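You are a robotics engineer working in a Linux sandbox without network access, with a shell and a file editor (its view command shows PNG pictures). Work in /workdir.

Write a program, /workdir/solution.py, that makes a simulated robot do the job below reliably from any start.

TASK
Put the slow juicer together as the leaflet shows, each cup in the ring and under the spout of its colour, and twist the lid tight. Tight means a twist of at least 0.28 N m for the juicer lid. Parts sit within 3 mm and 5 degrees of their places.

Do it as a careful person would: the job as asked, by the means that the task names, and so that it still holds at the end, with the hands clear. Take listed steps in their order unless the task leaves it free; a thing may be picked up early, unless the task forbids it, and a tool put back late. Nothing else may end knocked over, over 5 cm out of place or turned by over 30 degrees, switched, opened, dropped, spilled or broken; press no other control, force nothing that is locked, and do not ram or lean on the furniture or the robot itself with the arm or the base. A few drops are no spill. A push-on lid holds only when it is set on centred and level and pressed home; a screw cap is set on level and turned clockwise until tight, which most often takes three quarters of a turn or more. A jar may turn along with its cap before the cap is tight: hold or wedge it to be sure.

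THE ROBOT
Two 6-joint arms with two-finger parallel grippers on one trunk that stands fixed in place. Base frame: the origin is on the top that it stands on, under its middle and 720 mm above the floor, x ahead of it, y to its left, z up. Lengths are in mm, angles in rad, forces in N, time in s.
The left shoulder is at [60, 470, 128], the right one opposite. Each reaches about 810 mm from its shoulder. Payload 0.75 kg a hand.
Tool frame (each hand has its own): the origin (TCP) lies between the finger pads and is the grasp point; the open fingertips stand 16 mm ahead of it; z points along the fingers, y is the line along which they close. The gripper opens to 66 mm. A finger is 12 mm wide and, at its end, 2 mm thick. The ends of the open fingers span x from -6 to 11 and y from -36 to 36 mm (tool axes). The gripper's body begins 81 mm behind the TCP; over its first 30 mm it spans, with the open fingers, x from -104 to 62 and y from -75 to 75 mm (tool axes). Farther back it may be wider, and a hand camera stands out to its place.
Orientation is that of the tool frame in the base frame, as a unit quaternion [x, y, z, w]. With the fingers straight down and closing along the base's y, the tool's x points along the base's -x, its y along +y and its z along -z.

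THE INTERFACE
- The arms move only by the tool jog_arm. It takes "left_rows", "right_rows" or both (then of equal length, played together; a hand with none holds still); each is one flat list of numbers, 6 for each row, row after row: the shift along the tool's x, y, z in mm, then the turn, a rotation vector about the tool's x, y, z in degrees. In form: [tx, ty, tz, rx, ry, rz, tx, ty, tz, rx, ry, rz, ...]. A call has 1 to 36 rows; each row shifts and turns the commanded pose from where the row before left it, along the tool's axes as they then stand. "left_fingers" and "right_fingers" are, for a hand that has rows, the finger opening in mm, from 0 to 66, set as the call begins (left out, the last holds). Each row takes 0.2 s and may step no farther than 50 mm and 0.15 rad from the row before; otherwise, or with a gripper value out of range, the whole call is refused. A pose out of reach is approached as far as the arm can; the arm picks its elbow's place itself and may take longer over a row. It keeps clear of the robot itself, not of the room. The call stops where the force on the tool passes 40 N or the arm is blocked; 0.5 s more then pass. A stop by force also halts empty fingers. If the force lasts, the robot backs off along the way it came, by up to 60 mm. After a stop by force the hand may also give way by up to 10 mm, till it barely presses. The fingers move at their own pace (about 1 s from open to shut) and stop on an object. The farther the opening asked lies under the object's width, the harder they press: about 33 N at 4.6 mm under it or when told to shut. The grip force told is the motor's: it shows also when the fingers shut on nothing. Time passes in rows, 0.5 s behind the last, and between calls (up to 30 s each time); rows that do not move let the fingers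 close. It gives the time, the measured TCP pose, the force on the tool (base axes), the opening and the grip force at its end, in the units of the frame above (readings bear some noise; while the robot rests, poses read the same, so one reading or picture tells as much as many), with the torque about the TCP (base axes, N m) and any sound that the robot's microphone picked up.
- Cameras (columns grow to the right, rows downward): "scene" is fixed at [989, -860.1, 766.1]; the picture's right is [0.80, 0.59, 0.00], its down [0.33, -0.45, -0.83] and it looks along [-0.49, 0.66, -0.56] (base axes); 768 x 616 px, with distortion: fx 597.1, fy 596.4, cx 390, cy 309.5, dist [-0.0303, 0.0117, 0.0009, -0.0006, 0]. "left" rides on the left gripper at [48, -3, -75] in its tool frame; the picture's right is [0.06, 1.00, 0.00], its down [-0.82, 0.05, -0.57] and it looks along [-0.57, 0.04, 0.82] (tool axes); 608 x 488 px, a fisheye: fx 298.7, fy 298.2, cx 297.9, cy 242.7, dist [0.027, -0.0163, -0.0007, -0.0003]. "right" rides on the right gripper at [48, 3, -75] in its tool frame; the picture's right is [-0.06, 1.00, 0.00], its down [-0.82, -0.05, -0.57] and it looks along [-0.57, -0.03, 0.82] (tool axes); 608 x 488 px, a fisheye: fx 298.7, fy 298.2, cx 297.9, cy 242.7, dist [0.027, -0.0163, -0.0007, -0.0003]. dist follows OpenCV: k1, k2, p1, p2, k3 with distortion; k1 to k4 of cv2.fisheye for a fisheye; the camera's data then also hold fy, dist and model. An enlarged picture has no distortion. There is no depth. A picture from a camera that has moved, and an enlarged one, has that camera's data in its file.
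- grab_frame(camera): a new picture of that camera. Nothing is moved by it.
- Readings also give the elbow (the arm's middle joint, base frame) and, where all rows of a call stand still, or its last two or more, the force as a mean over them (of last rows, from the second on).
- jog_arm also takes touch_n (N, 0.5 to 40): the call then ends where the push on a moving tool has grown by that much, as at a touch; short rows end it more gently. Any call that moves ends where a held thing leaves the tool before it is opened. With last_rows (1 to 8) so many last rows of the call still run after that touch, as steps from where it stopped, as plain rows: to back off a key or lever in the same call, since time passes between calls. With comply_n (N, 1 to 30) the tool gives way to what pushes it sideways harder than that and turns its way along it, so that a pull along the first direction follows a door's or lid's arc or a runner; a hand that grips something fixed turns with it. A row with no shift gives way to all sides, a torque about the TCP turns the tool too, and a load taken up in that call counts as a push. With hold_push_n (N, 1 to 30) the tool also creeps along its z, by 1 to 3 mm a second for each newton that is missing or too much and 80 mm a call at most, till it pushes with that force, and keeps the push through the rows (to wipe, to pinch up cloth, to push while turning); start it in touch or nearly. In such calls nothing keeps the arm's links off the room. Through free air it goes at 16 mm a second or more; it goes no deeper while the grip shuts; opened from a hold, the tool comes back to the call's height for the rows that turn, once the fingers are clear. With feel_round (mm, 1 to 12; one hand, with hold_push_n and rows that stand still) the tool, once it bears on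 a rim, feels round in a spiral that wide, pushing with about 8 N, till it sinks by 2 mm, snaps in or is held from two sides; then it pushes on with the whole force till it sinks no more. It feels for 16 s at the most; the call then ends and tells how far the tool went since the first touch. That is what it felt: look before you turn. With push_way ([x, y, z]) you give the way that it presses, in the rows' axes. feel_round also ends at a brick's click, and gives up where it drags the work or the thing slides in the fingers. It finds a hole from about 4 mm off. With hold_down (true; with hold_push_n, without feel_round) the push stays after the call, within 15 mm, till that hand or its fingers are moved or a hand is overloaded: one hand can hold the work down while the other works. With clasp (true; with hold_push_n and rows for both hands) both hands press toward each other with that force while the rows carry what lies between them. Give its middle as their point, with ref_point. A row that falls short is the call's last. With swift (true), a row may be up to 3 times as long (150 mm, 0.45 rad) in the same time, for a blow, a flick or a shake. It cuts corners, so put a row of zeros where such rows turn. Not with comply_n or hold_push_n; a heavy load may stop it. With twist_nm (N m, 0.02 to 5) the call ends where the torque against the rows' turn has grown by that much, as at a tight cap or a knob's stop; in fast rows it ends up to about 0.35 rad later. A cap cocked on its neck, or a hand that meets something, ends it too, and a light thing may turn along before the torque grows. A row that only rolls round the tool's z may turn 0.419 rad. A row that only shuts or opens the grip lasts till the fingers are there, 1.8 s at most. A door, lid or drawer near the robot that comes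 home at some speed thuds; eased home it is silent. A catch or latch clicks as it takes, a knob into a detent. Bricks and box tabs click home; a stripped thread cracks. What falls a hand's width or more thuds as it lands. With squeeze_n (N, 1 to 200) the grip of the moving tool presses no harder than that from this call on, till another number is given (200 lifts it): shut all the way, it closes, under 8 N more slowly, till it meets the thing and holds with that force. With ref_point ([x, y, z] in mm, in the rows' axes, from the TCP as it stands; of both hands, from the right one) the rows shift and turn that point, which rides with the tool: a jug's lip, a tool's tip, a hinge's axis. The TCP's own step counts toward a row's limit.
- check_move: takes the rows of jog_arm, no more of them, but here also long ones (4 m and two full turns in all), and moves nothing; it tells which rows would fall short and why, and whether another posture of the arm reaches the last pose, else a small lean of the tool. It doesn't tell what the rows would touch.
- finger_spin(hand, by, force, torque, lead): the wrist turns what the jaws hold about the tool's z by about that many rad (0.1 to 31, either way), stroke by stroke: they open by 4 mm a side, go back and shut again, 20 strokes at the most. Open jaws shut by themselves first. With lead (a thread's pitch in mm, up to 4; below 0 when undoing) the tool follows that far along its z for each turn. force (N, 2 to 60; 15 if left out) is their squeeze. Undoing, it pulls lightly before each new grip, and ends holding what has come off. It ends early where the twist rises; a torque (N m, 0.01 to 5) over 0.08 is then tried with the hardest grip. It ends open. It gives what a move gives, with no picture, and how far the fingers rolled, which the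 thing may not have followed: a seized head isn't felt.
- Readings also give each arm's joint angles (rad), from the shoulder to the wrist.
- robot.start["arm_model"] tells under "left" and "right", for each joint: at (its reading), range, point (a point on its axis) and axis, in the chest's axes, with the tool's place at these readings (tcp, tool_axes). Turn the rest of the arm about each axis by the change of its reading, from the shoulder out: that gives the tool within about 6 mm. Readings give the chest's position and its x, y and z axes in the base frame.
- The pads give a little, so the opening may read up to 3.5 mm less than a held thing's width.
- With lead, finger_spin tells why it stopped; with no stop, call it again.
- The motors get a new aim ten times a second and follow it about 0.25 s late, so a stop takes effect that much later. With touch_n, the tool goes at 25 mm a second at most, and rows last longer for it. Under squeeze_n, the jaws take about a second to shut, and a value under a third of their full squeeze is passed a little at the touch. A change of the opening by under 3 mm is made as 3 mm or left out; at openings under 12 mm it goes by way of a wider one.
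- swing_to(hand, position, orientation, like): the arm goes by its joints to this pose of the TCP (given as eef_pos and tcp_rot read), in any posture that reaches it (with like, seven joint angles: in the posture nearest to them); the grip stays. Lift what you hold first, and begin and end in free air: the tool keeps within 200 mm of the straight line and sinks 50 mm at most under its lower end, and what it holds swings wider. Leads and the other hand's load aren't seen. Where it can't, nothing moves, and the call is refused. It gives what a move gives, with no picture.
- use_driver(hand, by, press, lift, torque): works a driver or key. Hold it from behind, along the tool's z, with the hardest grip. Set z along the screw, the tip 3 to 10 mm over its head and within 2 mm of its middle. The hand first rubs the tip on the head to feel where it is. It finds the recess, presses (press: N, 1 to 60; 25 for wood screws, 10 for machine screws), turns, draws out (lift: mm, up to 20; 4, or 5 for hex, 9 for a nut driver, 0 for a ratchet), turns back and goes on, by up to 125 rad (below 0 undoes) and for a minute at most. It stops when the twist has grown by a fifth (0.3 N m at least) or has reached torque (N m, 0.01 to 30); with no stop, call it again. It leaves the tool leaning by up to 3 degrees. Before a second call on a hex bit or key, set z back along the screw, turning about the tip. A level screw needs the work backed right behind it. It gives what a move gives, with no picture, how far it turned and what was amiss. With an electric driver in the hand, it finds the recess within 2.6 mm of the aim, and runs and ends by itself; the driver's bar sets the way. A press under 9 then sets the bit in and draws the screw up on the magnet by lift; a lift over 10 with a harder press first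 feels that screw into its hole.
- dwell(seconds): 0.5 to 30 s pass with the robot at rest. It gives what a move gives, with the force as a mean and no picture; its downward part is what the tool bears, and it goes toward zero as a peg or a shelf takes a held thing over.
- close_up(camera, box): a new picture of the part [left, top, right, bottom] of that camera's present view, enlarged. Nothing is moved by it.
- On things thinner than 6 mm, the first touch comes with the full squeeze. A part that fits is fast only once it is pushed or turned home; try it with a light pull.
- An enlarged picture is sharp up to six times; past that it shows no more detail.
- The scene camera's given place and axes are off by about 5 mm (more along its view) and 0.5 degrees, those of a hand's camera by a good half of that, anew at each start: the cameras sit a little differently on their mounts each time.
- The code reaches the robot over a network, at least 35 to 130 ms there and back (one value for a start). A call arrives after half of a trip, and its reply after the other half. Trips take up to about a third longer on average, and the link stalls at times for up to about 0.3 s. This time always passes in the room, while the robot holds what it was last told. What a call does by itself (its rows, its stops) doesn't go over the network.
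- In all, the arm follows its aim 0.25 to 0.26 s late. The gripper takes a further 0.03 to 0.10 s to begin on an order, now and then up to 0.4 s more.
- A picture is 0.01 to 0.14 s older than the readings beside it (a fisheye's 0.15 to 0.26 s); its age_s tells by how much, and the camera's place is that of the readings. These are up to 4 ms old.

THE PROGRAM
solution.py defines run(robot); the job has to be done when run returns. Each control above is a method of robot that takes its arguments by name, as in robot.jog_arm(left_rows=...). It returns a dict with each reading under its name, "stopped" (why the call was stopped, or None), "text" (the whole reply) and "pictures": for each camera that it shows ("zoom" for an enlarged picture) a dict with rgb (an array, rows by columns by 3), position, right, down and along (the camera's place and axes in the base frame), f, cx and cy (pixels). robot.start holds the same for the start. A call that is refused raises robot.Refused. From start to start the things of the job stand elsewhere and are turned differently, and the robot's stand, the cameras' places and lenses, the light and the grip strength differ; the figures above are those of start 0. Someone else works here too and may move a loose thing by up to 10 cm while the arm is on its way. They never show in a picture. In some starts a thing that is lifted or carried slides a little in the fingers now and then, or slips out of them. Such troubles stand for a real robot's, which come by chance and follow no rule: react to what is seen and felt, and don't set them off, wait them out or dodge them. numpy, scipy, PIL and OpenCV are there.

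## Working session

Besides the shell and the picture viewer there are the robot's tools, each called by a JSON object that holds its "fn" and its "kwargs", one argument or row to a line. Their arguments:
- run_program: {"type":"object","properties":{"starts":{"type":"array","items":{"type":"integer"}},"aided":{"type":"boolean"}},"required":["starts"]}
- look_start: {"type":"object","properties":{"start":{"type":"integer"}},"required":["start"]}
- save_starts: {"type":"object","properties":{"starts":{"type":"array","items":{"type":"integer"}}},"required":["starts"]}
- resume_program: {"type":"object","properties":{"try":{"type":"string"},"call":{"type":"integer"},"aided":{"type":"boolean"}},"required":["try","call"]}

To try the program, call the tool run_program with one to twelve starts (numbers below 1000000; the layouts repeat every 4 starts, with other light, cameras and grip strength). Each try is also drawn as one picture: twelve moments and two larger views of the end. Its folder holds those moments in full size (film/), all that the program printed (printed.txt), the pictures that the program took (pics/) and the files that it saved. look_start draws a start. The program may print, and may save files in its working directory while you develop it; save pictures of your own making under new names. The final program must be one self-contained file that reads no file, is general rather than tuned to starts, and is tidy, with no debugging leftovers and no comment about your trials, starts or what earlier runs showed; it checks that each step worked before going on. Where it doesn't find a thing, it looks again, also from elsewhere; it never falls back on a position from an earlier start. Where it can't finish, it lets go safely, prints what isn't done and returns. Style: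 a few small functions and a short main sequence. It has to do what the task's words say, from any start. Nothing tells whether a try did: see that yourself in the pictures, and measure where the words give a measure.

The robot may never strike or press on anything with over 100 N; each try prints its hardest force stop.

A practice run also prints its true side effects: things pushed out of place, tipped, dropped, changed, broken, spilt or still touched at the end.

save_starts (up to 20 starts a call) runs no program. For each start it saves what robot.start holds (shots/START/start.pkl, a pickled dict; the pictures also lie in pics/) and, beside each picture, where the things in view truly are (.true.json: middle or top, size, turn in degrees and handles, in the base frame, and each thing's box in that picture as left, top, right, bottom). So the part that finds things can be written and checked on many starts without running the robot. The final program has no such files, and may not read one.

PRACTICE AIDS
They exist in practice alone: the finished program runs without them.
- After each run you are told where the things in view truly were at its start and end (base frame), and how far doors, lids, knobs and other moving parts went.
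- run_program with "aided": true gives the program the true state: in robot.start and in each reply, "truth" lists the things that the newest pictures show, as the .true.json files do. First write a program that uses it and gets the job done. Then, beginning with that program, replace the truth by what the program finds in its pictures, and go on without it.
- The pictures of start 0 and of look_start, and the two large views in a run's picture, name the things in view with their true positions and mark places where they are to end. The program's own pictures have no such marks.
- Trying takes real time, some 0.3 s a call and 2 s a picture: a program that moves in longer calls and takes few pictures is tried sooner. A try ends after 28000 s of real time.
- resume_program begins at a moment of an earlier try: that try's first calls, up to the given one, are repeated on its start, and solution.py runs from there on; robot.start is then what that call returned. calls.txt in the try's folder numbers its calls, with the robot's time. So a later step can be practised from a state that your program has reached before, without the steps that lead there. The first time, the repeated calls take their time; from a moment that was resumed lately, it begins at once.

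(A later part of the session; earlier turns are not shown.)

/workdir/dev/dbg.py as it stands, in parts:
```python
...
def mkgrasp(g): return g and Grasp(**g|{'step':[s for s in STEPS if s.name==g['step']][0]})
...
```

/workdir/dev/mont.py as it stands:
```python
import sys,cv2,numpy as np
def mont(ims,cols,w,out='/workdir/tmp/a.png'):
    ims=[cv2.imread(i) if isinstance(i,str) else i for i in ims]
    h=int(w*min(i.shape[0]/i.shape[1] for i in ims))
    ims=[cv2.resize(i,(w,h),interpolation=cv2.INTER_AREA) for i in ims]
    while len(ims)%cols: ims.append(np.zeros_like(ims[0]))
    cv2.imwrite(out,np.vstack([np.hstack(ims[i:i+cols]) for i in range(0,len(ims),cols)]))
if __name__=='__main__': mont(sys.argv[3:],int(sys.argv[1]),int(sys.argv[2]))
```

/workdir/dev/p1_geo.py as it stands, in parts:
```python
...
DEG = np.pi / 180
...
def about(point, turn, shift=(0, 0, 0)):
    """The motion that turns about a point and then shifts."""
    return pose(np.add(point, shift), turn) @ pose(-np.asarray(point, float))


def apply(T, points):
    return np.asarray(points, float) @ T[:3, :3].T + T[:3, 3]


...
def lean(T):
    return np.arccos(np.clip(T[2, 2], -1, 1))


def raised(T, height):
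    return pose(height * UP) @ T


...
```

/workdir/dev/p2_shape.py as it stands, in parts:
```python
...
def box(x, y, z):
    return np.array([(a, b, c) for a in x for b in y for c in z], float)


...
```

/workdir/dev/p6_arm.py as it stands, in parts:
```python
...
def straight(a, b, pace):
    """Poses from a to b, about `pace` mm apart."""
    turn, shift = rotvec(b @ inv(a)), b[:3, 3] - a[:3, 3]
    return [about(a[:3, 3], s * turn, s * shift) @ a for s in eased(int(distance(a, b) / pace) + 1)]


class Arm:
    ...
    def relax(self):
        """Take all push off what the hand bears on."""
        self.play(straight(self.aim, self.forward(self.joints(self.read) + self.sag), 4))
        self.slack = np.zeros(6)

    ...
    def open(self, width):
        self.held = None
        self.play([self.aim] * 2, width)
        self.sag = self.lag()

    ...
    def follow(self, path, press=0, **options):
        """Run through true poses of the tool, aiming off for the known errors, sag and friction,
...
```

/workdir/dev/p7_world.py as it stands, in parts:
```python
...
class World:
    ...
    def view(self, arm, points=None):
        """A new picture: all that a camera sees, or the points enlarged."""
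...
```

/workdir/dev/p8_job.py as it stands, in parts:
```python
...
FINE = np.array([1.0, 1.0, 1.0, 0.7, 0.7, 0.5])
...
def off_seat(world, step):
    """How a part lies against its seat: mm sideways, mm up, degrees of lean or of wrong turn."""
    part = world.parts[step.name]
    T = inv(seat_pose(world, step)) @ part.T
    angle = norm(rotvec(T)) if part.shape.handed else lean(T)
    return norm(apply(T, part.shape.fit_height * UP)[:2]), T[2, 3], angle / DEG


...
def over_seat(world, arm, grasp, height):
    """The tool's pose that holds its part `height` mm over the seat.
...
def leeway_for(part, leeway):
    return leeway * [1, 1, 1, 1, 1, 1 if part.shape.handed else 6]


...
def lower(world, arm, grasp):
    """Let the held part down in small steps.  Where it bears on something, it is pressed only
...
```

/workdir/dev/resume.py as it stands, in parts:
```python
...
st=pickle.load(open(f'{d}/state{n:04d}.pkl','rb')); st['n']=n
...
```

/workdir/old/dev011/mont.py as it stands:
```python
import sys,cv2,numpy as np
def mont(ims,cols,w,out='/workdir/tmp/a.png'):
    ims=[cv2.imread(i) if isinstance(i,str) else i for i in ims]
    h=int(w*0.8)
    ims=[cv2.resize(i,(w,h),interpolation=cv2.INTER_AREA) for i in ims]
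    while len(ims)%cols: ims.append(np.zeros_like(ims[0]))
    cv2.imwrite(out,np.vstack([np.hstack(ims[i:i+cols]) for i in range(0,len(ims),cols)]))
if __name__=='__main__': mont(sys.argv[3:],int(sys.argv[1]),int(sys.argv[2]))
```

```bash
cd /workdir && cat dev/p7_world.py dev/dbg.py dev/m_far.py; ls runs | tail -20
```

```text
# ---------------------------------------------------------------- keeping track of the room

SLIDE = 8                                                       # how far a part usually slides in the fingers
POOR, FAIR, GOOD, CLEAR = 0.33, 0.5, 0.6, 0.7                   # how well a model's edges match a picture


def outline(body):
    """Points that enclose a part."""
    rings = [ring(r, z) for r, top in body.shape.bulk for z in (0, top)]
    return apply(body.T, np.concatenate([*rings, body.shape.points[::6]]))


def hand_points(width):
    """Points all over a gripper (tool frame)."""
    return np.concatenate([((block[:, None] + block) / 2)[np.triu_indices(len(block))][::3]
                           for block in gripper_blocks(width)] + gripper_blocks(width))


def leaflet_gap(points):
    """How far the points are from the leaflet and its stand, which lean in front of the trunk."""
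    x, y, z = np.transpose(points)
    return np.maximum(abs(y) - 240, np.maximum(z - 270, (x + 0.7 * z - 300) / 1.2))


def best(matches, axis=None):
    """The best of the matches, leaving out what was not in sight."""
    return np.fmax.reduce(matches, axis=axis)


def set_poses(poses):
    for thing, T in poses.items():
        thing.T = T


class World:
    """The arms, the parts and the scene camera, in one frame that the pictures keep true.

    Where a camera is to be named, an arm stands for its hand's camera and None for the scene's."""

    def __init__(self, robot):
        self.robot, self.parts, self.stack, self.surveyed = robot, {}, [], None
        self.arms = [Arm(robot, side) for side in ("left", "right")]
        self.lenses = {arm: View(robot.start["pictures"][arm.side]) for arm in self.arms}
        self.scene = self.lenses[None] = View(robot.start["pictures"]["scene"])

    def other(self, arm):
        return self.arms[arm is self.arms[0]]

    def view(self, arm, points=None):
        """A new picture: all that a camera sees, or the points enlarged."""
        name, lens = arm.side if arm else "scene", self.lenses[arm]
        if points is None:
            view = View(self.robot.grab_frame(camera=name)["pictures"][name])
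        else:
            lens.T = arm.tool @ arm.camera if arm else lens.T
            pixels = lens.project(points)
            low, high = pixels.min(0), pixels.max(0)
            spare = 15 * lens.focal[0] / norm(points.mean(0) - lens.T[:3, 3])
            half = lens.size * np.clip((((high - low) / 2 + spare) / lens.size).max(), 1 / 12, 0.499)
            middle = np.clip((low + high) / 2, half, lens.size - half)
            corners = [int(value) for value in (*(middle - half), *(middle + half))]
            view = View(self.robot.close_up(camera=name, box=corners)["pictures"]["zoom"])
        if arm:
            arm.stand_at(view.T @ inv(arm.mount))
        view.T = arm.tool @ arm.camera if arm else lens.T
        return view

    def gripper(self, arm):
        shape = Shape()
        for corners in gripper_blocks(arm.width):
            shape.block(corners)
        return Body(shape, arm.tool)

    def besides(self, *bodies):
        return [part for part in self.parts.values() if part not in bodies]

    def hiding(self, *bodies):
        """Everything that may hide the bodies."""
        return self.besides(*bodies) + [self.gripper(arm) for arm in self.arms]

    def calibrate(self, arm):
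        """Learn where the hand's camera sits, from the open fingers in its picture."""
        view = self.view(arm)
        fingers = Body(finger_edges(arm.width), arm.tool)
        free = Freedom([view], view.T[:3, 3], 3.5, 0.2)
        match = fit([view], [fingers], [], [free], 14, 2)[0].item()
        note("mount", arm.side, match, free.moved * free.spread)  #DBG
        if match > GOOD:
            arm.camera = inv(fingers.T) @ view.T

    def look(self, views, bodies, loose=(), enough=lambda seen: seen[0]):
        """Fit the hands' poses to the views (a dict by camera), and with them those of the `loose`
        groups: (members, pivot, mm, degrees).  Where the first body does not fit clearly, it may
        have been moved or have slid in the fingers, and is sought from farther off.
        Tells whether `enough` of the bodies were seen; if not, nothing is changed."""
        hands = {arm: self.gripper(arm) for arm in self.arms}
        others, pictures = self.besides(*bodies) + list(hands.values()), list(views.values())
        arms, before = list(filter(None, views)), {thing: thing.T for thing in [*pictures, *bodies, *others]}
        holders, results = [arm for arm in arms if arm.held], []

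        def ride(arm, doubt, load):
            members = [views[arm], hands[arm], *filter(None, [load])]
            return Freedom(members, apply(arm.tool, -40 * UP), doubt, doubt / 3)

        def fits_clearly(rides):
            freedoms = [Freedom(*group) for group in loose]
            match, score = fit(pictures, bodies, others, rides + freedoms, 7)
            lost = [m < FAIR for m, arm in zip(best(match, 1), views) if arm and not arm.held]
            missed = (match[[arm not in holders for arm in views]] < POOR).any(0)
            good = enough(((match > GOOD).any(0) | ((match > FAIR).sum(0) > 1)) & ~missed) and not any(lost)
            show(self, views, bodies, others, match, rides, freedoms, good, score)  #DBG
            results.append((good, score + (not results), {thing: thing.T for thing in before}))
            return good and not (match[:, 0] < CLEAR).any()

        for wide in (1, 2):
            rides = [ride(arm, wide * arm.doubt, arm.held) for arm in arms]
            for free in filter(lambda free: free.spread[0] > 1.2, rides):
                fit(pictures, bodies, others, [free], min(7 * free.spread[0], 60), 2 * wide - 1)
            if not fits_clearly(rides) and loose:
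                members, pivot, shift, turn = loose[0]
                set_poses({arm.held: raised(arm.held.T, -SLIDE) for arm in holders})
                fit(pictures, bodies, others, [Freedom(members, pivot, 4 * shift, 4 * turn)], 35, 2)
                for arm in holders:
                    fit([views[arm]], bodies, others, [ride(arm, 2 * arm.doubt, None)], 20)
                fits_clearly(rides)
            good, _, poses = max(results, key=itemgetter(0, 1))
            if good and (poses is results[0][2] or not holders):
                break
            grips = {arm.held: arm.tool @ inv(hands[arm].T) @ arm.held.T for arm in holders}
            set_poses(before | grips)
        set_poses(poses if good else before)
        for arm in arms * bool(good):
            arm.learn(hands[arm].T)
            arm.in_hand = inv(arm.tool) @ arm.held.T if arm.held else None
        return good

    def take_bearings(self, arm):
        """Learn where a hand is from all the parts that its camera sees."""
        view, parts = self.view(arm), self.besides(self.other(arm).held)
        parts.sort(key=lambda part: -len(visible_edges(view, part, self.hiding())[0]))
        return self.look({arm: view}, parts, enough=lambda seen: seen[0] or seen.sum() > 1)

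    def confirm(self, name, T, arm=None):
        """Fit a part near a pose in an enlarged picture; returns match, body and view."""
        body = Body(SHAPES[name], T, name)
        view, others = self.view(arm, outline(body)), self.hiding(self.parts.get(name))
        turn = (3, 3, 3) if name in self.parts else (0, 0, 3 * body.shape.handed)
        free = Freedom([body], apply(T, body.shape.height / 2 * UP), (5, 5, 6), turn)
        match = np.nan_to_num(fit([view], [body], others, [free], 12)[0].item())
        match *= min(3 * len(visible_edges(view, body, [body, *others])[0]) / len(body.shape.points), 1)
        former = self.parts.get(name, body).T
        body.T = max(both_ways(body.T), key=lambda T: colour_score(view, Body(body.shape, T), others)
                     + 0.2 * T[:3, 0] @ former[:3, 0])
        wrong_colour = colour_score(view, body, others) < -0.1 and not body.shape.handed
        show(self, {arm: view}, [body], others, np.array([[match]]), [], [], not wrong_colour, 0)  #DBG
        return 0 if wrong_colour else match, body, view

    def unexplained(self, view, name, arm):
        """The pixels where a lost part may show: beside the other parts and, for the scene camera,
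        where something has changed since the survey."""
        mask = np.ones(view.rgb.shape[:2], np.uint8)
        if not arm:
            change = cv2.blur(view.tone - self.surveyed.tone, (3, 3))
            mask = cv2.dilate(mask * (norm(change - np.median(change)) > 0.2), np.ones((9, 9)))
        for other in self.besides(self.parts[name]):
            for r, top in other.shape.bulk:
                pixels = view.project(apply(other.T, np.r_[ring(r, 0), ring(r, top)]))
                cv2.fillConvexPoly(mask, cv2.convexHull(pixels.astype(np.int32)), 0)
        return mask

    def search_for(self, name, view, arm=None):
        """Match, body and enlarged picture of the best place for a part in a view.
        A part that is sought anew may have fallen over."""
        shape, lost, found = SHAPES[name], name in self.parts, [(GOOD - 0.05, None, None)]
        mask = self.unexplained(view, name, arm) if lost else 1

        def is_free(places):
            gaps = [norm(places[:, :2] - other.T[:2, 3]) - other.shape.radius - shape.radius
                    for other in self.besides(self.parts.get(name))]
            return np.min([leaflet_gap(places * [1, 1, 0]), *gaps], 0) > -25

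        for tilt in (0, shape.lies * DEG) if shape.lies and lost else (0,):
            for T in candidates(view, mask, shape, floor(name), tilt, is_free):
                match, body, closer = self.confirm(name, T, arm)
                found.append((match + 0.1 * (lost and not arm), body, closer))
                if found[-1][0] > CLEAR:
                    return found[-1]
        return max(found, key=itemgetter(0))

    def survey(self):
        """Find the parts; their known sizes and heights then set the scene camera right."""
        self.surveyed, views = self.view(None), []
        for name in SHAPES:
            _, part, view = self.search_for(name, self.surveyed)
            if part:
                self.parts[name] = part
                views.append(view)
        parts = list(self.parts.values())
        if len(parts) < 3:
            raise Trouble("the parts were not found")
        rise = np.median([floor(part.name) - part.T[2, 3] for part in parts])
        for thing in [self.scene, *views, *parts]:
            thing.T = raised(thing.T, rise)
        for part in parts:
            part.T = grounded(part, self.scene)
        freedoms = [Freedom([part], part.T[:3, 3], (3, 3, 0), (0, 0, part.shape.handed)) for part in parts]
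        freedoms.append(Freedom([self.scene, *views], self.scene.T[:3, 3], 5, 0.5))
        fit(views, parts, self.hiding(*parts), freedoms, 2)

    def find(self, name, *found):
        """Look for a part all over the table: from the scene camera, then from each hand."""
        found = [*found, self.search_for(name, self.view(None))]
        for offset, arm in product(((0, 0, 0), (60, 0, 90), (-20, -150, 60)), self.arms):
            if found[-1][0] < CLEAR:
                self.park(arm, offset)
                self.take_bearings(arm)
                found.append(self.search_for(name, self.view(arm), arm))
        _, part, view = max(found, key=itemgetter(0))
        if not part:
            raise Trouble(f"the {name} was not found")
        self.parts.setdefault(name, part).T = grounded(part, view)

    def review(self, name):
        """See that a part is still where it was on the table; if not, find it again."""
        part = self.parts[name]
        expected = part.T if is_on_table(part) else part.home
        match, body, view = self.confirm(name, expected)
        if match < GOOD:
            for arm in self.arms:
                self.park(arm)
            match, body, view = self.confirm(name, expected)
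        if match < GOOD:
            self.find(name, (match, body, view))
        else:
            part.T = grounded(body, view)

    def clearance(self, points, ignore=()):
        """The least gap between the points and the table, the parts and the leaflet's stand."""
        gaps = [points[:, 2] - BOARD_Z, leaflet_gap(points)]
        for part in self.besides(*ignore):
            p = apply(inv(part.T), points)
            gaps += [np.maximum(norm(p[:, :2]) - r, p[:, 2] - top) for r, top in part.shape.bulk]
        return np.min(gaps)

    def travel(self, arm, goal):
        """Take a hand to a pose, rising first as far as it has to to pass over everything."""
        goal, points, routes = arm.drawn_in(goal), hand_points(arm.width), []
        if arm.held:
            points = np.r_[points, apply(inv(arm.tool), outline(arm.held))]
        if norm(rotvec(inv(arm.aim) @ arm.read)) > 3 * DEG:
            arm.reset_aim()
        if distance(arm.tool, goal) < 25:
            return
        low, high = sorted([arm.tool[2, 3], goal[2, 3]])
        for level in np.arange(low, high + 200, 20):
            a, b = (raised(T, max(0, level - T[2, 3])) for T in (arm.tool, goal))
            a = arm.drawn_in(a)
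            if arm.reaches(a) and arm.reaches(b) and arm.strain(b) < 2.5 or not routes:
                gap = min(self.clearance(apply(T, points), [arm.held]) for T in [a, *arm.sweep(a, b, 30)])
                routes.append((min(gap, 28), -level, a, b))
                if gap >= 28:
                    break
        gap, _, a, b = max(routes, key=itemgetter(0, 1))
        note("travel", arm.side, "gap", gap, "up", a[2, 3] - arm.tool[2, 3], b[2, 3] - goal[2, 3], "q", arm.joints(goal), arm.strain(goal))  #DBG
        if gap < 0:
            raise Trouble(f"the {arm.side} hand has no clear way")
        pace, near = 18 if arm.held else 28, arm.forward(0.25 * arm.joints(a) + 0.75 * arm.joints(b))
        arm.follow(straight(arm.tool, a, pace) + arm.sweep(a, near, pace))
        arm.follow(arm.sweep(arm.tool, b, pace) + straight(b, goal, pace))
        note("  arrived", arm.miss(arm.tool, goal, 1))  #DBG

    def park(self, arm, offset=(0, 0, 0)):
        """Put a hand out of the way, looking at the table; the offset's y counts outwards."""
        shift = np.array([250, 0, 200]) + np.multiply(offset, [1, np.sign(arm.shoulder[1]), 1])
        self.travel(arm, tool_pose(arm.shoulder + shift, heading(shift), 10 * DEG))


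def is_on_table(part):
    return part.foot() < 3 * BOARD_Z


def floor(name):
    return 0 if name == "motor" else BOARD_Z


def grounded(part, view):
    """The part's pose, moved along the view's ray till it rests on its floor."""
    if lean(part.T) < 3 * DEG:
        part = Body(part.shape, upright(part.T), part.name)
    ray = part.T[:3, 3] - view.T[:3, 3]
    return pose(ray * (floor(part.name) - part.foot()) / ray[2]) @ part.T




# ---- development only
import pickle, time, os, traceback
np.set_printoptions(precision=1,suppress=True,linewidth=220)
_LOOKS=[]; _LOG=[None]; _REC=[]; _ROB=[None]
def note(*a):
    if _LOG[0] is None: _LOG[0]=open('log.txt','w')
    r=_ROB[0]
    print(f"[{r.n if r else 0}|{r.t if r else 0:.0f}]",*[f"{x:.2f}" if isinstance(x,(float,np.floating)) else x for x in a],file=_LOG[0],flush=True)
def show(world,views,bodies,others,match,rides,freedoms,good,score):
    r=_ROB[0]; ims=[]
    for v in views.values():
        im=cv2.cvtColor(v.rgb,cv2.COLOR_RGB2BGR); k=512/im.shape[0]; im=cv2.resize(im,None,fx=k,fy=k,interpolation=cv2.INTER_AREA)[:512]
        for i,b in enumerate(bodies):
            for p in (visible_edges(v,b,list(bodies)+list(others))[1]+.5)*k-.5: cv2.circle(im,(int(p[0]*16),int(p[1]*16)),14,(255,0,255) if i==0 else (0,255,0),-1,cv2.LINE_AA,4)
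        ims.append(im)
    cv2.putText(ims[0],str(r.n),(5,25),0,0.9,(0,255,255),2)
    name=f'look{r.n:04d}'
    while os.path.exists(name+'.jpg'): name+='b'
    cv2.imwrite(name+'.jpg',np.hstack(ims),[1,88])
    b=bodies[0]; t=r.truth.get(b.name); m=r.truth.get('motor')
    pc=lambda x:'--' if np.isnan(x) else f'{x*99:.0f}'
    note(' look' if good else ' BADLOOK',b.name,f'{score:.1f}','|'.join((a.side[0] if a else 's')+':'+pc(row[0])+'/'+','.join(pc(x) for x in row[1:] if not np.isnan(x)) for a,row in zip(views,match)),
         *[np.round([norm((f.moved*f.spread)[:3]),norm((f.moved*f.spread)[3:])/DEG],1) for f in [*rides,*freedoms]],
         *(['est',np.r_[apply(b.T,[0,0,b.shape.height/2])[:2]-world.parts['motor'].T[:2,3],b.T[2,3],lean(b.T)/DEG],'TRUE',np.r_[np.subtract(t['centre'][:2],m['centre'][:2]),t['foot_top_z'][0],t.get('tilt',0)]] if t and m and 'motor' in world.parts else []))
def snapshot(world):
    return dict(parts={n:p.T for n,p in world.parts.items()},homes={n:p.home for n,p in world.parts.items()},stack=[p.name for p in world.stack],scene=world.scene.T,
            arms=[{k:v for k,v in vars(a).items() if k not in('robot','held','grasp')}|{'held':a.held and a.held.name,'grasp':a.grasp and vars(a.grasp)|{'step':a.grasp.step.name}} for a in world.arms])
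def checkpoint(world,tag,**more):
    r=_ROB[0]; note('CHECKPOINT',tag,r.n)
    pickle.dump(snapshot(world)|more|{'start':bare(r.start)},open(f'state{r.n:04d}.pkl','wb'))
_look=World.look
def look(world,views,bodies,loose=(),**kw):
    r=_ROB[0]; keys=list(views.values())
    _LOOKS.append(snapshot(world)|dict(n=r.n,kw={'key':2*('enough' in kw and bool(loose))+99*(not loose)},bodies=[b.name for b in bodies],loose=[([keys.index(m) if m in keys else m.name for m in g[0]],*g[1:]) for g in loose],
        views={a and a.side:dict(T=v.T,focal=v.focal,middle=v.middle,model=v.model,dist=v.dist,n=v.n) for a,v in views.items()},truth=dict(r.truth)))
    return _look(world,views,bodies,loose,**kw)
World.look=look
_view=World.view
def view(world,*a):
    v=_view(world,*a); v.n=_ROB[0].n; return v
World.view=view
def restore(robot,blob):
    import base64,zlib
    start,st=pickle.loads(zlib.decompress(base64.b64decode(blob)))
    for p in start['pictures'].values(): p['rgb']=np.zeros(p['rgb'],np.uint8)
    robot.start=start; robot.n=st['n']; world=World(robot)
    world.parts={n:Body(SHAPES[n],T,n) for n,T in st['parts'].items()}; world.stack=[world.parts[n] for n in st['stack']]; world.scene.T=st['scene']; world.surveyed=View(dict(start['pictures']['scene'],rgb=cv2.imdecode(np.frombuffer(st['survey'],np.uint8),1)[...,::-1]))
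    for a,d in zip(world.arms,st['arms']): 
        vars(a).update(d); a.held=world.parts.get(d['held']); a.grasp=mkgrasp(d.get('grasp'))
        if 'sag' not in d: a.sag=a.lag()
    for n,T in st.get('homes',{}).items(): world.parts[n].home=T
    return world,st
def mkgrasp(g): return g and Grasp(**g|{'step':[s for s in STEPS if s.name==g['step']][0]})
class Spy:
    def __init__(s,r): s.r=r; s.start=r.start; s.Refused=r.Refused; s.n=0; s.t=0; s.truth={}; s.keep('start',{},r.start)
    def keep(s,k,a,o):
        s.t=o.get('time_s',s.t)
        for t in o.get('truth') or []: s.truth[t['name'].replace('juicer ','')]=t
        _REC.append((k,a,{x:({c:{y:z for y,z in p.items() if y!='rgb'} for c,p in v.items()} if x=='pictures' else v) for x,v in o.items()}))
    def __getattr__(s,k):
        def f(**a):
            o=getattr(s.r,k)(**a); s.n+=1; s.keep(k,a,o)
            if o.get('stopped'): note('STOPPED',o['stopped'])
            extra=[l for l in o['text'].split('\n') if l and not l.startswith(('left_','right_','chest','time_s','left joints','right joints','taken','truth','stops so far')) and 'times; it has' not in l and l!=o.get('stopped')]
            if extra: note('TEXT',str(extra)[:400])
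            return o
        return f
_run=run
def run(robot):
    _ROB[0]=Spy(robot)
    try: _run(_ROB[0])
    except Exception as e: note('EXC',traceback.format_exc()); print('EXC',repr(e)[:150])
    finally: pickle.dump(_REC,open('rec.pkl','wb')); pickle.dump(_LOOKS,open('looks.pkl','wb')); note('cpu',time.process_time())
def bare(o): return {x:({c:{y:z for y,z in p.items() if y!='rgb'} for c,p in v.items()} if x=='pictures' else v) for x,v in o.items()}
_ready=get_ready
def get_ready(world):
    _ready(world)
    motor,drum=world.parts['motor'],world.parts['drum'].T[:2,3]
    homes=np.array([(399,-340),(426,-366),(415,-340),(415,-340)]); k=2 if motor.T[0,3]>488 else [0,1,3][norm(homes[[0,1,3]]-drum).argmin()]
    goal=np.array([(508,-60),(512,8),(526,12),(442,-55)][k],float)
    step=Step("motor","motor",(0,0,0),(0,140),13,40,(55,),(10,),0,0); arm=world.arms[1]
    for _ in range(3):
        delta=np.r_[goal-motor.T[:2,3],0]; note('MOTOR',motor.T[:2,3],heading(motor.T[:,0])/DEG,goal)
        if norm(delta)<7: break
        grasp=Grasp(step,heading(motor.T[:3,3]-arm.shoulder)+0.3,55*DEG,1)
        try:
            approach(world,arm,grasp); arm.grasp=grasp; arm.go(grasp.on(motor.T),ROUGH); arm.shut(); a=arm.tool
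            arm.follow(straight(a,pose(delta)@a,2),may_stop=True)
            arm.go(pose(delta)@a,ROUGH)
        except Trouble as e: note('far',e); a=arm.tool
        motor.T=pose((arm.tool-a)[:3,3]*[1,1,0])@motor.T
        if arm.grasp: let_go(arm)
        world.park(arm); world.review('motor'); world.review('motor')
    world.surveyed=world.view(None)
    for arm in world.arms: world.take_bearings(arm)
def run(robot):
    world = World(robot)
    jobs = [(f"the {step.name} is not in its place", mount, step) for step in STEPS]
    jobs.insert(-1, ("the lid is not tight", tighten, LID))
    if persist(world, get_ready):
        while jobs and persist(world, *jobs[0][1:]):
            jobs.pop(0)
    undone = [job[0] for job in jobs]
    if not persist(world, clear_hands):
        undone.append("the hands are not clear")
    print("not done: " + ", ".join(undone) if undone else "done")
037_start57
038_start100
038_start101
038_start102
038_start103
038_start104
038_start105
038_start106
038_start107
038_start108
038_start109
038_start110
038_start111
039_start60
039_start61
039_start62
039_start63
040_start60
041_start60
042_start60
```

```bash
cd /workdir && md5sum solution.py old/v038/solution.py && (cat dev/p[1-8]*.py dev/m1.py | grep -v '#DBG' | diff old/v038/solution.py - ); cat dev/p3_parts.py | head -100
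```

```text
8f6355a8b151d6b9eb0659a7927c6842  solution.py
7d85769d7e4625d7df8d33330bea3a5f  old/v038/solution.py
681a682,685
>     def spare(self, T):
>         """How much farther than to a tool pose the arm could stretch."""
>         return self.upper + self.fore - norm(self.wrist(T))
> 
696c700
<         stretch = (norm(self.wrist(T)) - self.upper - self.fore + 70) / 45
---
>         stretch = (70 - self.spare(T)) / 45
702,703c706
<         return (norm(self.wrist(T)) < self.upper + self.fore - 2
<                 and (q > self.limits[:, 0]).all() and (q < self.limits[:, 1]).all())
---
>         return self.spare(T) > 2 and (q > self.limits[:, 0]).all() and (q < self.limits[:, 1]).all()
707c710
<         return pose(unit(self.wrist(T)) * min(0, self.upper + self.fore - 8 - norm(self.wrist(T)))) @ T
---
>         return pose(unit(self.wrist(T)) * min(0, self.spare(T) - 8)) @ T
1147a1151
>     loosen: float = 0       # if given, the fingers open only this far to let go, so as not to shove a rim
1148a1153
>     stretch: float = 0      # the hand leans this much more where the arm can hardly reach
1154c1159
<     Step("drum", "motor", (0, 0, 124.1), (60.4, 74), 3, 32, (42, 46), (80, 58, 18), 9.6, 2.5),
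---
>     Step("drum", "motor", (0, 0, 124.1), (60.4, 74), 3, 32, (42, 46), (80, 58, 42, 18), 9.6, 2.5),
1156,1157c1161,1163
<          stop=10.5, dip=3, bias=1.5, swing=0.7),
<     Step("auger", "motor", (0, 0, 139), (0, 78), 17, 50, (45, 50, 55), (100, 82, 43), 33, 14, feel=60),
---
>          stop=10.5, dip=3, bias=1.5, swing=0.7, loosen=13),
>     Step("auger", "motor", (0, 0, 139), (0, 78), 17, 50, (45, 50, 55), (100, 82, 43), 33, 14,
>          feel=60, stretch=8),
1229a1236,1241
> def tilts_for(arm, step, seat):
>     grasp = Grasp(step, heading(seat[:3, 3] - arm.shoulder), max(step.tilts) * DEG, 1)
>     is_far = arm.spare(raised(grasp.on(seat), step.heights[0])) < 20
>     return np.add(step.tilts, is_far * step.stretch)
> 
> 
1238c1250
<     tilts = np.array(range(30, 91, 10) if fall else step.tilts) * DEG
---
>     tilts = np.array(range(30, 91, 10) if fall else tilts_for(arm, step, seat)) * DEG
1432c1444
<     arm.open(arm.grasp.step.opening)
---
>     arm.open(arm.grasp.step.loosen or arm.grasp.step.opening)
RING_X = 108.0          # the orange ring and spout lie along -x, the grey ones along +x
BOARD_Z = 8.0


def cup_shape(colour):
    shape = (Shape((29, 95), lies=88).circles((24.6, 0), (29, 95), (26.9, 95)).walls((25.6, 1), (29, 95))
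             .solid((0, 0), (24.6, 0), (25.5, 1), (28.9, 95)))
    setattr(shape, colour, np.r_[ring(26.5, 25), ring(27.5, 50), ring(28.5, 75), ring(26, 85)])
    return shape


def drum_shape():
    shape = (Shape((62, 85), handed=True)
             .circles((60.5, 0), (61.9, 85), (58.9, 85), (14.8, 14), (10.4, 14), (16.2, 4.4))
             .walls((61.9, 3), (61.9, 85)).solid((16, 4), (16, 11), (14.6, 14), (10.4, 14)))
    for way in (1, -1):
        shape.block(box((62 * way, 103 * way), (-9.6, 9.6), (4, 18)))
        shape.path(box([103 * way], (-7.4, 7.4), (6.2, 15.8))[[0, 1, 3, 2, 0]], 2)
        for _, y, z in box([0], (-9.8, 9.8), (4, 18)):
            shape.path(box((62 * way, 103 * way), [y], [z]), 2)
    shape.grey = box(range(68, 100, 5), (-4, 4), [19])
    shape.orange, shape.veil = shape.grey * [-1, 1, 1], Shape().solid((62, 0), (62, 85))
    return shape


def strainer_shape():
    return (Shape((58, 75), fit_height=66, lies=65)
            .circles((58, 75), (51, 75), (58, 66), (51, 66), (29.6, 0), (30, 8)).walls((30.5, 9), (52.3, 66))
            .solid((17, 0), (29.6, 0), (30, 8), (52.2, 66), (58, 66), (58, 75), (51, 75), (51, 66)))


def auger_shape():
    return (Shape((41, 63), (9, 85), lies=70, smooth=Shape().circles((16, 62.2), (22, 61.5), (28, 60.8)))
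            .circles((8.8, 84.3), (9, 63), (36.3, 59.9), (21, 0))
            .walls((9, 63), (9, 84)).walls((21, 0), (36.3, 59.9))
            .solid((0, 0), (21, 0), (36.3, 59.9), (9, 63), (9, 84.5), (0, 84.5)))


def lid_shape():
    return (Shape((66.5, 31), (25, 85))
            .circles((66.4, 0.2), (66.4, 12.2), (24.5, 84.9), (20.6, 84.9), (24.5, 30.2))
            .walls((24.5, 31), (24.5, 84)).walls((66.4, 0.5), (66.4, 12))
            .solid((66.3, 0.2), (66.3, 12.2)))


def pusher_shape():
    return (Shape((27, 58), (16, 84), lies=82)
            .circles((19.4, 0.7), (27, 53.6), (26.8, 57.6), (15.5, 83.3), (15.9, 73.1))
            .walls((19.6, 2), (19.6, 53)).walls((11, 60), (11, 72)).walls((16, 74), (16, 82))
            .solid((0, 0), (19.4, 0.7), (19.5, 53.6), (27, 53.6), (26.8, 57.6), (11, 58), (11, 73.1),
                   (15.9, 73.1), (15.5, 83.3), (0, 83.3)))


def motor_shape():
    shape = (Shape((69, 134), (8, 173), handed=True).circles((66.1, 11.2), (68.5, 111.8), (67.8, 124.1))
             .walls((66.2, 12), (68.4, 111)).walls((6.8, 126), (6.8, 168))
             .solid((66, 11.2), (68.3, 111.8), (67.7, 124), (0, 124)))
    for span in ((11.5, 168.5), (191.5, 348.5)):
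        shape.circles((63.35, 133.7), (67.75, 133.7), span=span)
    for x in (-RING_X, RING_X):
        shape.circles((31.1, 17.1), (27.5, 17.1), x=x)
    corner = ring(50, 11.3, 92, 7, (0, 90)) + [0, 19, 0]
    half = np.r_[corner, corner[::-1] * [-1, 1, 1]]
    shape.path(np.r_[half, half * [-1, -1, 1], half[:1]], 5)
    shape.orange, shape.grey = ring(29.3, 17, -RING_X), ring(29.3, 17, RING_X)
    return shape


def finger_edges(width):
    """The fingers' outline as their own camera sees it (tool frame)."""
    shape, y = Shape(), width / 2
    for side in ([1, 1, 1], [1, -1, 1]):
        shape.path(np.array([(9.1, y - 0.25, 16), (-0.5, y - 0.25, 16), (-19.4, y + 4.8, -40)]) * side, 1.2)
        shape.path(np.array([(9.1, y + 1.4, 16), (17.2, y + 16.7, -22)]) * side, 1.2)
    return shape


def gripper_blocks(width):
    """Corners of convex blocks that make up a gripper (tool frame); the fingers come first."""
    y = width / 2
    finger = np.r_[box((-2, 10), (y, y + 2), [16]), box((-15, 18), (y + 2, y + 18), [-22]),
                   box((-26, 24), (y + 4, y + 38), [-48]), box((-30, 28), (y + 4, y + 42), [-81])]
    return [finger, finger * [1, -1, 1], box((-30, 35), (-75, 75), (-111, -81)),
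            box((-104, -30), (-25, 25), (-125, -81)), box((35, 62), (-20, 20), (-111, -90)),
            box((-35, 35), (-40, 40), (-230, -111))]


SHAPES = {"motor": motor_shape(), "strainer": strainer_shape(), "lid": lid_shape(),
          "drum": drum_shape(), "juice cup": cup_shape("orange"), "pulp cup": cup_shape("grey"),
          "pusher": pusher_shape(), "auger": auger_shape()}
```

```bash
cd /workdir && ls runs/039_start60/state* | xargs -n1 basename | tr '\n' ' '; grep -n 'CHECKPOINT\|TROUBLE\|OFF' runs/039_start60/log.txt | sed -n '1,200p' | cut -c1-140 | awk 'NR>20' | head -70; cat runs/042_start60/printed.txt | cut -c1-200
```

```text
state0086.pkl state0123.pkl state0138.pkl state0165.pkl state0179.pkl state0234.pkl state0279.pkl state0297.pkl state0331.pkl state0347.pkl state0353.pkl state0376.pkl state0385.pkl state0413.pkl state0422.pkl state0463.pkl state0477.pkl state0484.pkl state0512.pkl state0521.pkl state0554.pkl 276:[278|362]   OFF drum [ 3.8 11.9  5.8] [-2.6  2.9]
277:[279|371] CHECKPOINT lined up drum 279
299:[291|380]   OFF drum [1.3 1.  1.2] [1.3 0.4]
301:[297|388]   OFF drum [ 1.2 -0.1  0.3] [1.  0.6]
302:[297|388] CHECKPOINT strainer 297
319:[322|420]   OFF strainer [  2.2 108.2   3.5] [1.8 6. ]
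324:[329|428]   OFF strainer [ 1.2 21.1  2.9] [0.8 3.9]
327:[331|431] CHECKPOINT lined up strainer 331
343:[340|437]   OFF strainer [ 1.2 10.2  0.5] [-0.6 -0. ]
345:[341|441]   OFF strainer [ 0.3 10.3  0.4] [ 0.6 -0.1]
348:[347|446]   OFF strainer [2.7 3.5 3.3] [ 1.5 -0.9]
349:[347|446] TROUBLE the strainer does not sit in its place
350:[347|446] CHECKPOINT trouble 347
357:[353|460] CHECKPOINT strainer 353
366:[364|475]   OFF strainer [2.6 3.6 3.2] [ 1.5 -0.9]
375:[376|497] TROUBLE the fingers missed the strainer
376:[376|497] CHECKPOINT trouble 376
383:[385|511] CHECKPOINT strainer 385
392:[396|527]   OFF strainer [2.3 3.7 3.1] [ 0.9 -1. ]
405:[413|552] TROUBLE the fingers missed the strainer
406:[413|552] CHECKPOINT trouble 413
413:[422|566] CHECKPOINT strainer 422
422:[433|582]   OFF strainer [2.6 3.9 3.2] [ 0.5 -1. ]
438:[455|615]   OFF strainer [  2.5 110.9   2.5] [-4.7 -2.3]
444:[463|623]   OFF strainer [ 1.4 25.3  2.7] [-4.2 -1.6]
445:[463|623] CHECKPOINT lined up strainer 463
458:[471|630]   OFF strainer [0.8 7.8 0.5] [-0.8 -0.2]
459:[471|630]   OFF strainer [0.8 7.8 0.5] [-0.8 -0.2]
462:[477|636]   OFF strainer [2.  7.4 0.2] [-0.9 -1.6]
463:[477|636] TROUBLE the strainer does not sit in its place
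464:[477|636] CHECKPOINT trouble 477
471:[484|651] CHECKPOINT strainer 484
480:[495|666]   OFF strainer [2.4 7.4 0.3] [-1.2 -1.8]
495:[512|693] TROUBLE the fingers missed the strainer
496:[512|693] CHECKPOINT trouble 512
503:[521|708] CHECKPOINT strainer 521
512:[532|723]   OFF strainer [2.3 7.9 1.1] [ 1.3 -1.7]
533:[554|758] TROUBLE the fingers missed the strainer
534:[554|758] CHECKPOINT trouble 554
open [481, -53, 168] y92 t1 [480, -54, 178] y61 t0 | hand [505.2  -1.1 223.2] 12.9 [ 1.4 -2.3 -0.3]
up 4 [481, -54, 169] y93 t1 [480, -55, 178] y61 t1 | hand [504.1  -1.6 224.3] 13.2 [-1.4 -0.4 -3.5]
up 8 [481, -54, 171] y93 t2 [480, -55, 181] y61 t1 | hand [504.4  -2.1 226.9] 12.9 [-1.  -2.4 -5.9]
up 13 [482, -52, 176] y92 t3 [481, -53, 186] y60 t3 | hand [505.5  -2.1 233.3] 12.9 [-0.8 -2.4 -6.3]
up 25 [481, -54, 168] y91 t0 [481, -55, 167] y65 t0 | hand [510.1   4.6 257.9] 13.2 [ 0.3  0.2 -3.1]
```

```bash
cd /workdir && cat dev/a_tip.py && python3 dev/a_tip.py 2>&1 | tail -50 | cut -c1-170; cat dev/a_rel.py | head -30
```

```text
exec(open('/workdir/dev/lib.py').read())
import re
rows=[]
for pre in sys.argv[1:]:
  for d in sorted(glob.glob(f'/workdir/runs/{pre}_start*')):
    try: rec=pickle.load(open(d+'/rec.pkl','rb')); L=pickle.load(open(d+'/looks.pkl','rb'))
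    except Exception: continue
    log=open(d+'/log.txt').read(); done=set()
    for u in [int(m[1]) for m in re.finditer(r'CHECKPOINT lined up strainer (\d+)',log)]:
      n=next((n for n in range(u,min(u+60,len(rec))) if rec[n][1].get('left_fingers')),None)
      if n is None or n in done: continue
      done.add(n)
      p=next(rec[j][2] for j in range(n-1,0,-1) if 'left_eef_pos' in rec[j][2]); o=rec[n][2]
      l=[l for l in L if l['n']<n][-1]; a=l['arms'][0]; tool=rd(p,'left')@inv(a['read'])@a['tool']; S=tool@a['in_hand']
      tip=apply(tool,[9.1,0,16])[2]; rim=l['parts']['drum'][2,3]+85
      off=re.search(r'OFF strainer (\[.*?\])',log[log.index(next(x for x in log.split('\n') if x.startswith('[') and int(re.match(r'\[(\d+)',x)[1])>n)):])
      pre_=[x for x in log.split('\n') if x.startswith('[') and int(re.match(r'\[(\d+)',x)[1])<n]; bo=[x for x in pre_ if 'OFF strainer' in x][-1]; tr=[x for x in pre_ if 'look strainer' in x][-1].split('TRUE')[1]; h=float(re.search(r'OFF strainer \[(.*?)\]',bo)[1].split()[1])
      rows.append((rim-tip,f"{d.split('/')[-1].replace('_start','.')} h{h:.1f} true{''.join(tr.split()[-2:])} grip{h-6+rim-tip:.1f} w{p['left_width']:.1f} jump{norm(np.subtract(o['left_eef_pos'],p['left_eef_pos'])[:2]):.1f} end{off[1].split()[1]}"))
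for a,b in sorted(rows): print(f'{a:.1f}',b)
import pickle,glob,sys,re,numpy as np
for pre in sys.argv[1:]:
  out=[]
  for d in sorted(glob.glob(f'/workdir/runs/{pre}_start*')):
    rec=pickle.load(open(d+'/rec.pkl','rb')); prev=None
    ups=[int(m[1]) for m in re.finditer(r'CHECKPOINT lined up strainer (\d+)',open(d+'/log.txt').read())]
    done=set()
    for u in ups:
      for n in range(u,min(u+60,len(rec))):
        k,a,o=rec[n]
        if a.get('left_fingers'):
            if n not in done:
                p=next(rec[j][2] for j in range(n-1,0,-1) if 'left_eef_pos' in rec[j][2])
                dd=np.subtract(o['left_eef_pos'],p['left_eef_pos']); out.append(f"{d.split('start')[1]}:{np.hypot(*dd[:2]):.1f}/w{p['left_width']:.1f}")
            done.add(n); break
  print(pre,*out)
```

```bash
cd /workdir && python3 dev/a_tip.py 028 034 035 039 2>&1 | tail -50 | cut -c1-100; cat dev/lib.py | head -40
```

```text
-3.4 034.41 h11.5 true139.2.] grip2.1 w6.5 jump0.3 end0.7
-2.8 035.49 h13.8 true141.1.] grip5.0 w6.5 jump0.1 end0.7
-2.7 034.40 h11.1 true139.1.] grip2.4 w6.1 jump0.1 end1.8
-1.8 035.55 h10.6 true136.2.] grip2.8 w5.0 jump7.4 end0.4
-1.7 034.44 h12.1 true140.1.] grip4.4 w6.5 jump1.3 end0.
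-1.7 028.34 h9.3 true138.0.] grip1.6 w4.8 jump5.9 end0.3
-1.6 035.56 h10.9 true139.1.] grip3.3 w6.2 jump0.1 end0.1
-1.6 035.52 h12.1 true141.0.] grip4.5 w6.2 jump0.3 end0.4
-1.5 028.35 h8.5 true136.1.] grip1.0 w5.2 jump8.3 end0.5
-1.1 034.38 h12.1 true140.1.] grip5.0 w5.2 jump0.8 end0.8
-1.1 035.59 h12.1 true137.2.] grip5.0 w6.3 jump9.0 end0.8
-1.1 034.42 h10.9 true138.1.] grip3.8 w5.0 jump1.1 end1.5
-0.9 034.37 h10.8 true137.2.] grip3.9 w5.1 jump0.1 end0.5
-0.8 035.58 h11.7 true135.5.] grip4.9 w5.1 jump7.0 end0.1
-0.7 028.29 h9.4 true137.1.] grip2.7 w5.3 jump8.1 end0.
-0.5 035.51 h10.2 true131.3.] grip3.7 w5.0 jump7.2 end0.
-0.2 034.36 h8.6 true135.2.] grip2.4 w6.0 jump2.8 end0.8
-0.1 035.53 h9.2 true136.2.] grip3.1 w5.0 jump5.3 end0.3
0.2 035.48 h10.0 true138.1.] grip4.2 w5.5 jump8.3 end1.1
0.4 039.60 h10.3 true139.0.] grip4.7 w6.3 jump8.5 end3.5
0.5 034.43 h9.6 true137.1.] grip4.1 w5.0 jump6.7 end0.
0.6 039.63 h10.6 true135.2.] grip5.2 w5.2 jump6.3 end0.8
0.7 034.42 h8.3 true135.2.] grip3.0 w5.0 jump5.2 end0.1
0.7 034.46 h8.7 true136.1.] grip3.4 w5.0 jump5.0 end0.6
0.7 035.54 h9.4 true137.1.] grip4.1 w5.3 jump6.1 end0.9
0.9 028.28 h9.5 true138.1.] grip4.4 w6.2 jump7.9 end0.4
1.0 039.61 h10.2 true138.1.] grip5.2 w4.8 jump5.0 end1.3
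1.1 028.33 h8.8 true136.2.] grip3.9 w5.1 jump7.7 end0.6
1.1 039.62 h11.5 true140.0.] grip6.6 w5.1 jump7.1 end0.
1.3 034.47 h8.9 true136.2.] grip4.2 w5.9 jump7.2 end0.
1.4 034.45 h9.7 true138.1.] grip5.1 w5.3 jump5.3 end0.1
1.5 034.39 h7.5 true135.1.] grip3.0 w4.9 jump6.0 end0.
1.5 035.50 h9.6 true138.0.] grip5.1 w5.0 jump7.8 end0.5
2.1 028.27 h9.7 true138.0.] grip5.8 w5.3 jump5.7 end0.6
3.3 039.60 h7.8 true136.1.] grip5.1 w7.8 jump1.5 end7.4
import glob,pickle,sys,time,json
sys.path.insert(0,'/workdir/dev')
for f in sorted(glob.glob('/workdir/dev/p[1-8]*.py')): exec(compile(open(f).read(),f,'exec'))
from mont import mont
def note(*a): print(*[f"{x:.2f}" if isinstance(x,(float,np.floating)) else x for x in a])
def show(*a): pass
np.set_printoptions(precision=2,suppress=True,linewidth=200)
def overlay(view,bodies,others=(),crop=None,col=(0,255,0),scale=1):
    im=cv2.cvtColor(view.rgb,cv2.COLOR_RGB2BGR).copy()
    if scale!=1: im=cv2.resize(im,None,fx=scale,fy=scale,interpolation=cv2.INTER_CUBIC)
    allp=[]
    for b in bodies:
        _,px,_=visible_edges(view,b,list(bodies)+list(others)); px=(px+.5)*scale-.5; allp.append(px)
        for p in px: cv2.circle(im,(int(round(p[0]*16)),int(round(p[1]*16))),16,col,-1,cv2.LINE_AA,4)
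    if crop:
        p=np.concatenate(allp); c=(p.min(0)+p.max(0))/2; h=max((np.ptp(p[:,0]))/1.25,np.ptp(p[:,1]))/2*crop
        s=614/(2*h)
        im=cv2.warpAffine(im,np.array([[s,0,384-s*c[0]],[0,s,307-s*c[1]]]),(768,614),flags=cv2.INTER_LINEAR)
    return im
def nm(t): return t['name'].replace('juicer ','')
def truth_pose(t): return pose([*t['centre'][:2],t['foot_top_z'][0]],UP*t['yaw']*DEG)

def pics(run):
    """call number -> picture dict with rgb"""
    rec=pickle.load(open(f'/workdir/runs/{run}/rec.pkl','rb'))
    files=sorted((f for f in glob.glob(f'/workdir/runs/{run}/pics/*.png') if '/000_' not in f),key=lambda f:int(f.split('/')[-1].split('_')[0]))
    calls=[n for n,(k,a,o) in enumerate(rec) if n and o.get('pictures')]
    return rec,dict(zip(calls,files))
def pic(rec,files,n):
    p=dict(list(rec[n][2]['pictures'].values())[0]); p['rgb']=cv2.imread(files[n])[...,::-1].copy(); return p

def mkview(d):
    v=View.__new__(View); v.T=d['T'].copy(); v.focal,v.middle,v.model,v.dist=d['focal'],d['middle'],d['model'],d['dist']
    v.rgb=cv2.imread(d['file'])[...,::-1].copy(); v.size=np.array(v.rgb.shape[1::-1]); v.blurs={}; v.maps={}; v.tone=np.log(v.rgb.astype('f')+40); return v
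def looks(run): return {l['n']:l for l in pickle.load(open(f'/workdir/tmp/looks_{run}.pkl','rb'))}
def load_world(run,n):
    st=pickle.load(open(f'/workdir/runs/{run}/state{n:04d}.pkl','rb'))
    start=dict(st.get('start') or pickle.load(open(f'/workdir/runs/{run}/rec.pkl','rb'))[0][2])
    start['pictures']={c:dict(p,rgb=np.zeros({'scene':(616,768,3)}.get(c,(488,608,3)),np.uint8)) for c,p in start['pictures'].items()}
    class R: pass
```

```bash
cd /workdir && cat > dev/x9.py <<'EOF'
def tell(world,arm,tag):
    r=world.robot; v=world.view(None,apply(arm.tool,box((-25,25),(-25,25),(-20,30))))
    t=r.truth; print(tag,*[f"{t[k]['centre']} y{t[k]['yaw']:.0f} t{t[k].get('tilt',0)}".replace('.0','') for k in('drum','strainer')],'| tip',np.round(apply(arm.tool,[9.1,0,16]),1),arm.force)
def go(world, st):
    arm=world.arms[st['arm']=='right']; grasp=mkgrasp(st['grasp']); step=grasp.step
    ok=lower(world,arm,grasp)
    goal=raised(over_seat(world, arm, grasp, 0), off_seat(world, step)[1]); arm.go(goal, leeway_for(arm.held, FINE))
    arm.relax(); arm.open(step.loosen); tell(world,arm,'open'); a=arm.tool
    heel=apply(a,[13,0,-2])
    for s in (4,8,12,16):
        b=about(heel,-s*DEG*a[:3,1])@a
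        arm.follow(straight(arm.tool,b,5)); tell(world,arm,f'pitch {s} {lean(arm.tool)/DEG:.0f}')
    a=arm.tool
    for s in (6,13,25):
        arm.follow(straight(arm.tool,raised(a,s),3)); tell(world,arm,f'up {s}')
EOF
python3 dev/resume.py 039_start60 331 x9.py
```

```text
/workdir/runs/039_start60/pics/000_scene.png
built 1162920
```

{"fn": "resume_program", "kwargs": {
  "try": "039_start60",
  "call": 331,
  "aided": true
}}

```text
start 60: the program ran to its end; ended at 452 s after 27 calls; force stops 0; side effects: none; picture: runs/043_start60/film.png
truly, at the start (base frame, mm): juicer motor middle [470.0, -50.0, 87.0], turned 89.0 degrees; juice cup middle [537.0, -410.0, 56.0], turned 90.0 degrees; pulp cup middle [548.0, 354.0, 56.0], turned 99.0 degrees; juicer drum middle [399.0, -340.0, 51.0], turned 90.0 degrees; juicer strainer middle [560.0, 215.0, 46.0], turned 99.0 degrees; juicer auger middle [537.0, -280.0, 51.0], turned 90.0 degrees; juicer pusher middle [416.0, 168.0, 50.0], turned 99.0 degrees; juicer lid middle [407.0, 308.0, 51.0], turned 99.0 degrees; juicer leaflet middle [187.0, -25.0, 133.0], turned 95.0 degrees; grey draining board middle [477.0, 264.0, 4.0], turned 99.0 degrees; white draining board middle [459.0, -340.0, 4.0], turned 90.0 degrees
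truly, at the end (base frame, mm): juicer motor middle [481.0, -54.0, 87.0], turned 92.0 degrees; juice cup middle [486.0, -162.0, 60.0], turned 153.0 degrees; pulp cup middle [476.0, 53.0, 60.0], turned 49.0 degrees; juicer drum middle [480.0, -55.0, 168.0], turned 93.0 degrees; juicer strainer middle [481.0, -55.0, 167.0], turned 61.0 degrees; juicer auger middle [537.0, -280.0, 51.0], turned 90.0 degrees; juicer pusher middle [416.0, 168.0, 50.0], turned 99.0 degrees; juicer lid middle [407.0, 308.0, 51.0], turned 99.0 degrees; juicer leaflet middle [187.0, -25.0, 133.0], turned 95.0 degrees; grey draining board middle [477.0, 264.0, 4.0], turned 99.0 degrees; white draining board middle [459.0, -340.0, 4.0], turned 90.0 degrees
open [481, -54, 168] y92 t0 [481, -55, 177] y61 t0 | tip [513.5  -9.4 208.5] [ 1.  -1.3 -1.1]
pitch 4 111 [482, -54, 168] y92 t0 [482, -55, 177] y61 t2 | tip [513.8  -9.4 208.8] [ 3.  -5.1 -2.1]
pitch 8 107 [482, -54, 168] y92 t0 [482, -55, 177] y61 t2 | tip [514.   -9.3 209.1] [ 5.3 -6.8 -2.2]
pitch 12 103 [480, -55, 168] y93 t0 [480, -54, 167] y60 t1 | tip [512.4 -11.5 214.8] [ 3.4 -3.9  0. ]
pitch 16 99 [480, -55, 168] y93 t0 [481, -55, 167] y61 t0 | tip [515.3  -9.1 217.8] [ 0.6 -1.1  3. ]
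up 6 [480, -55, 168] y93 t0 [481, -55, 167] y61 t0 | tip [516.   -8.8 222.7] [ 0.5 -0.2 -2.8]
up 13 [480, -55, 168] y93 t0 [481, -55, 167] y61 t0 | tip [515.6  -9.1 230.9] [-0.8 -0.5 -3.6]
up 25 [480, -55, 168] y93 t0 [481, -55, 167] y61 t0 | tip [513.9 -10.  242.9] [-1.  -0.6 -3.5]
```

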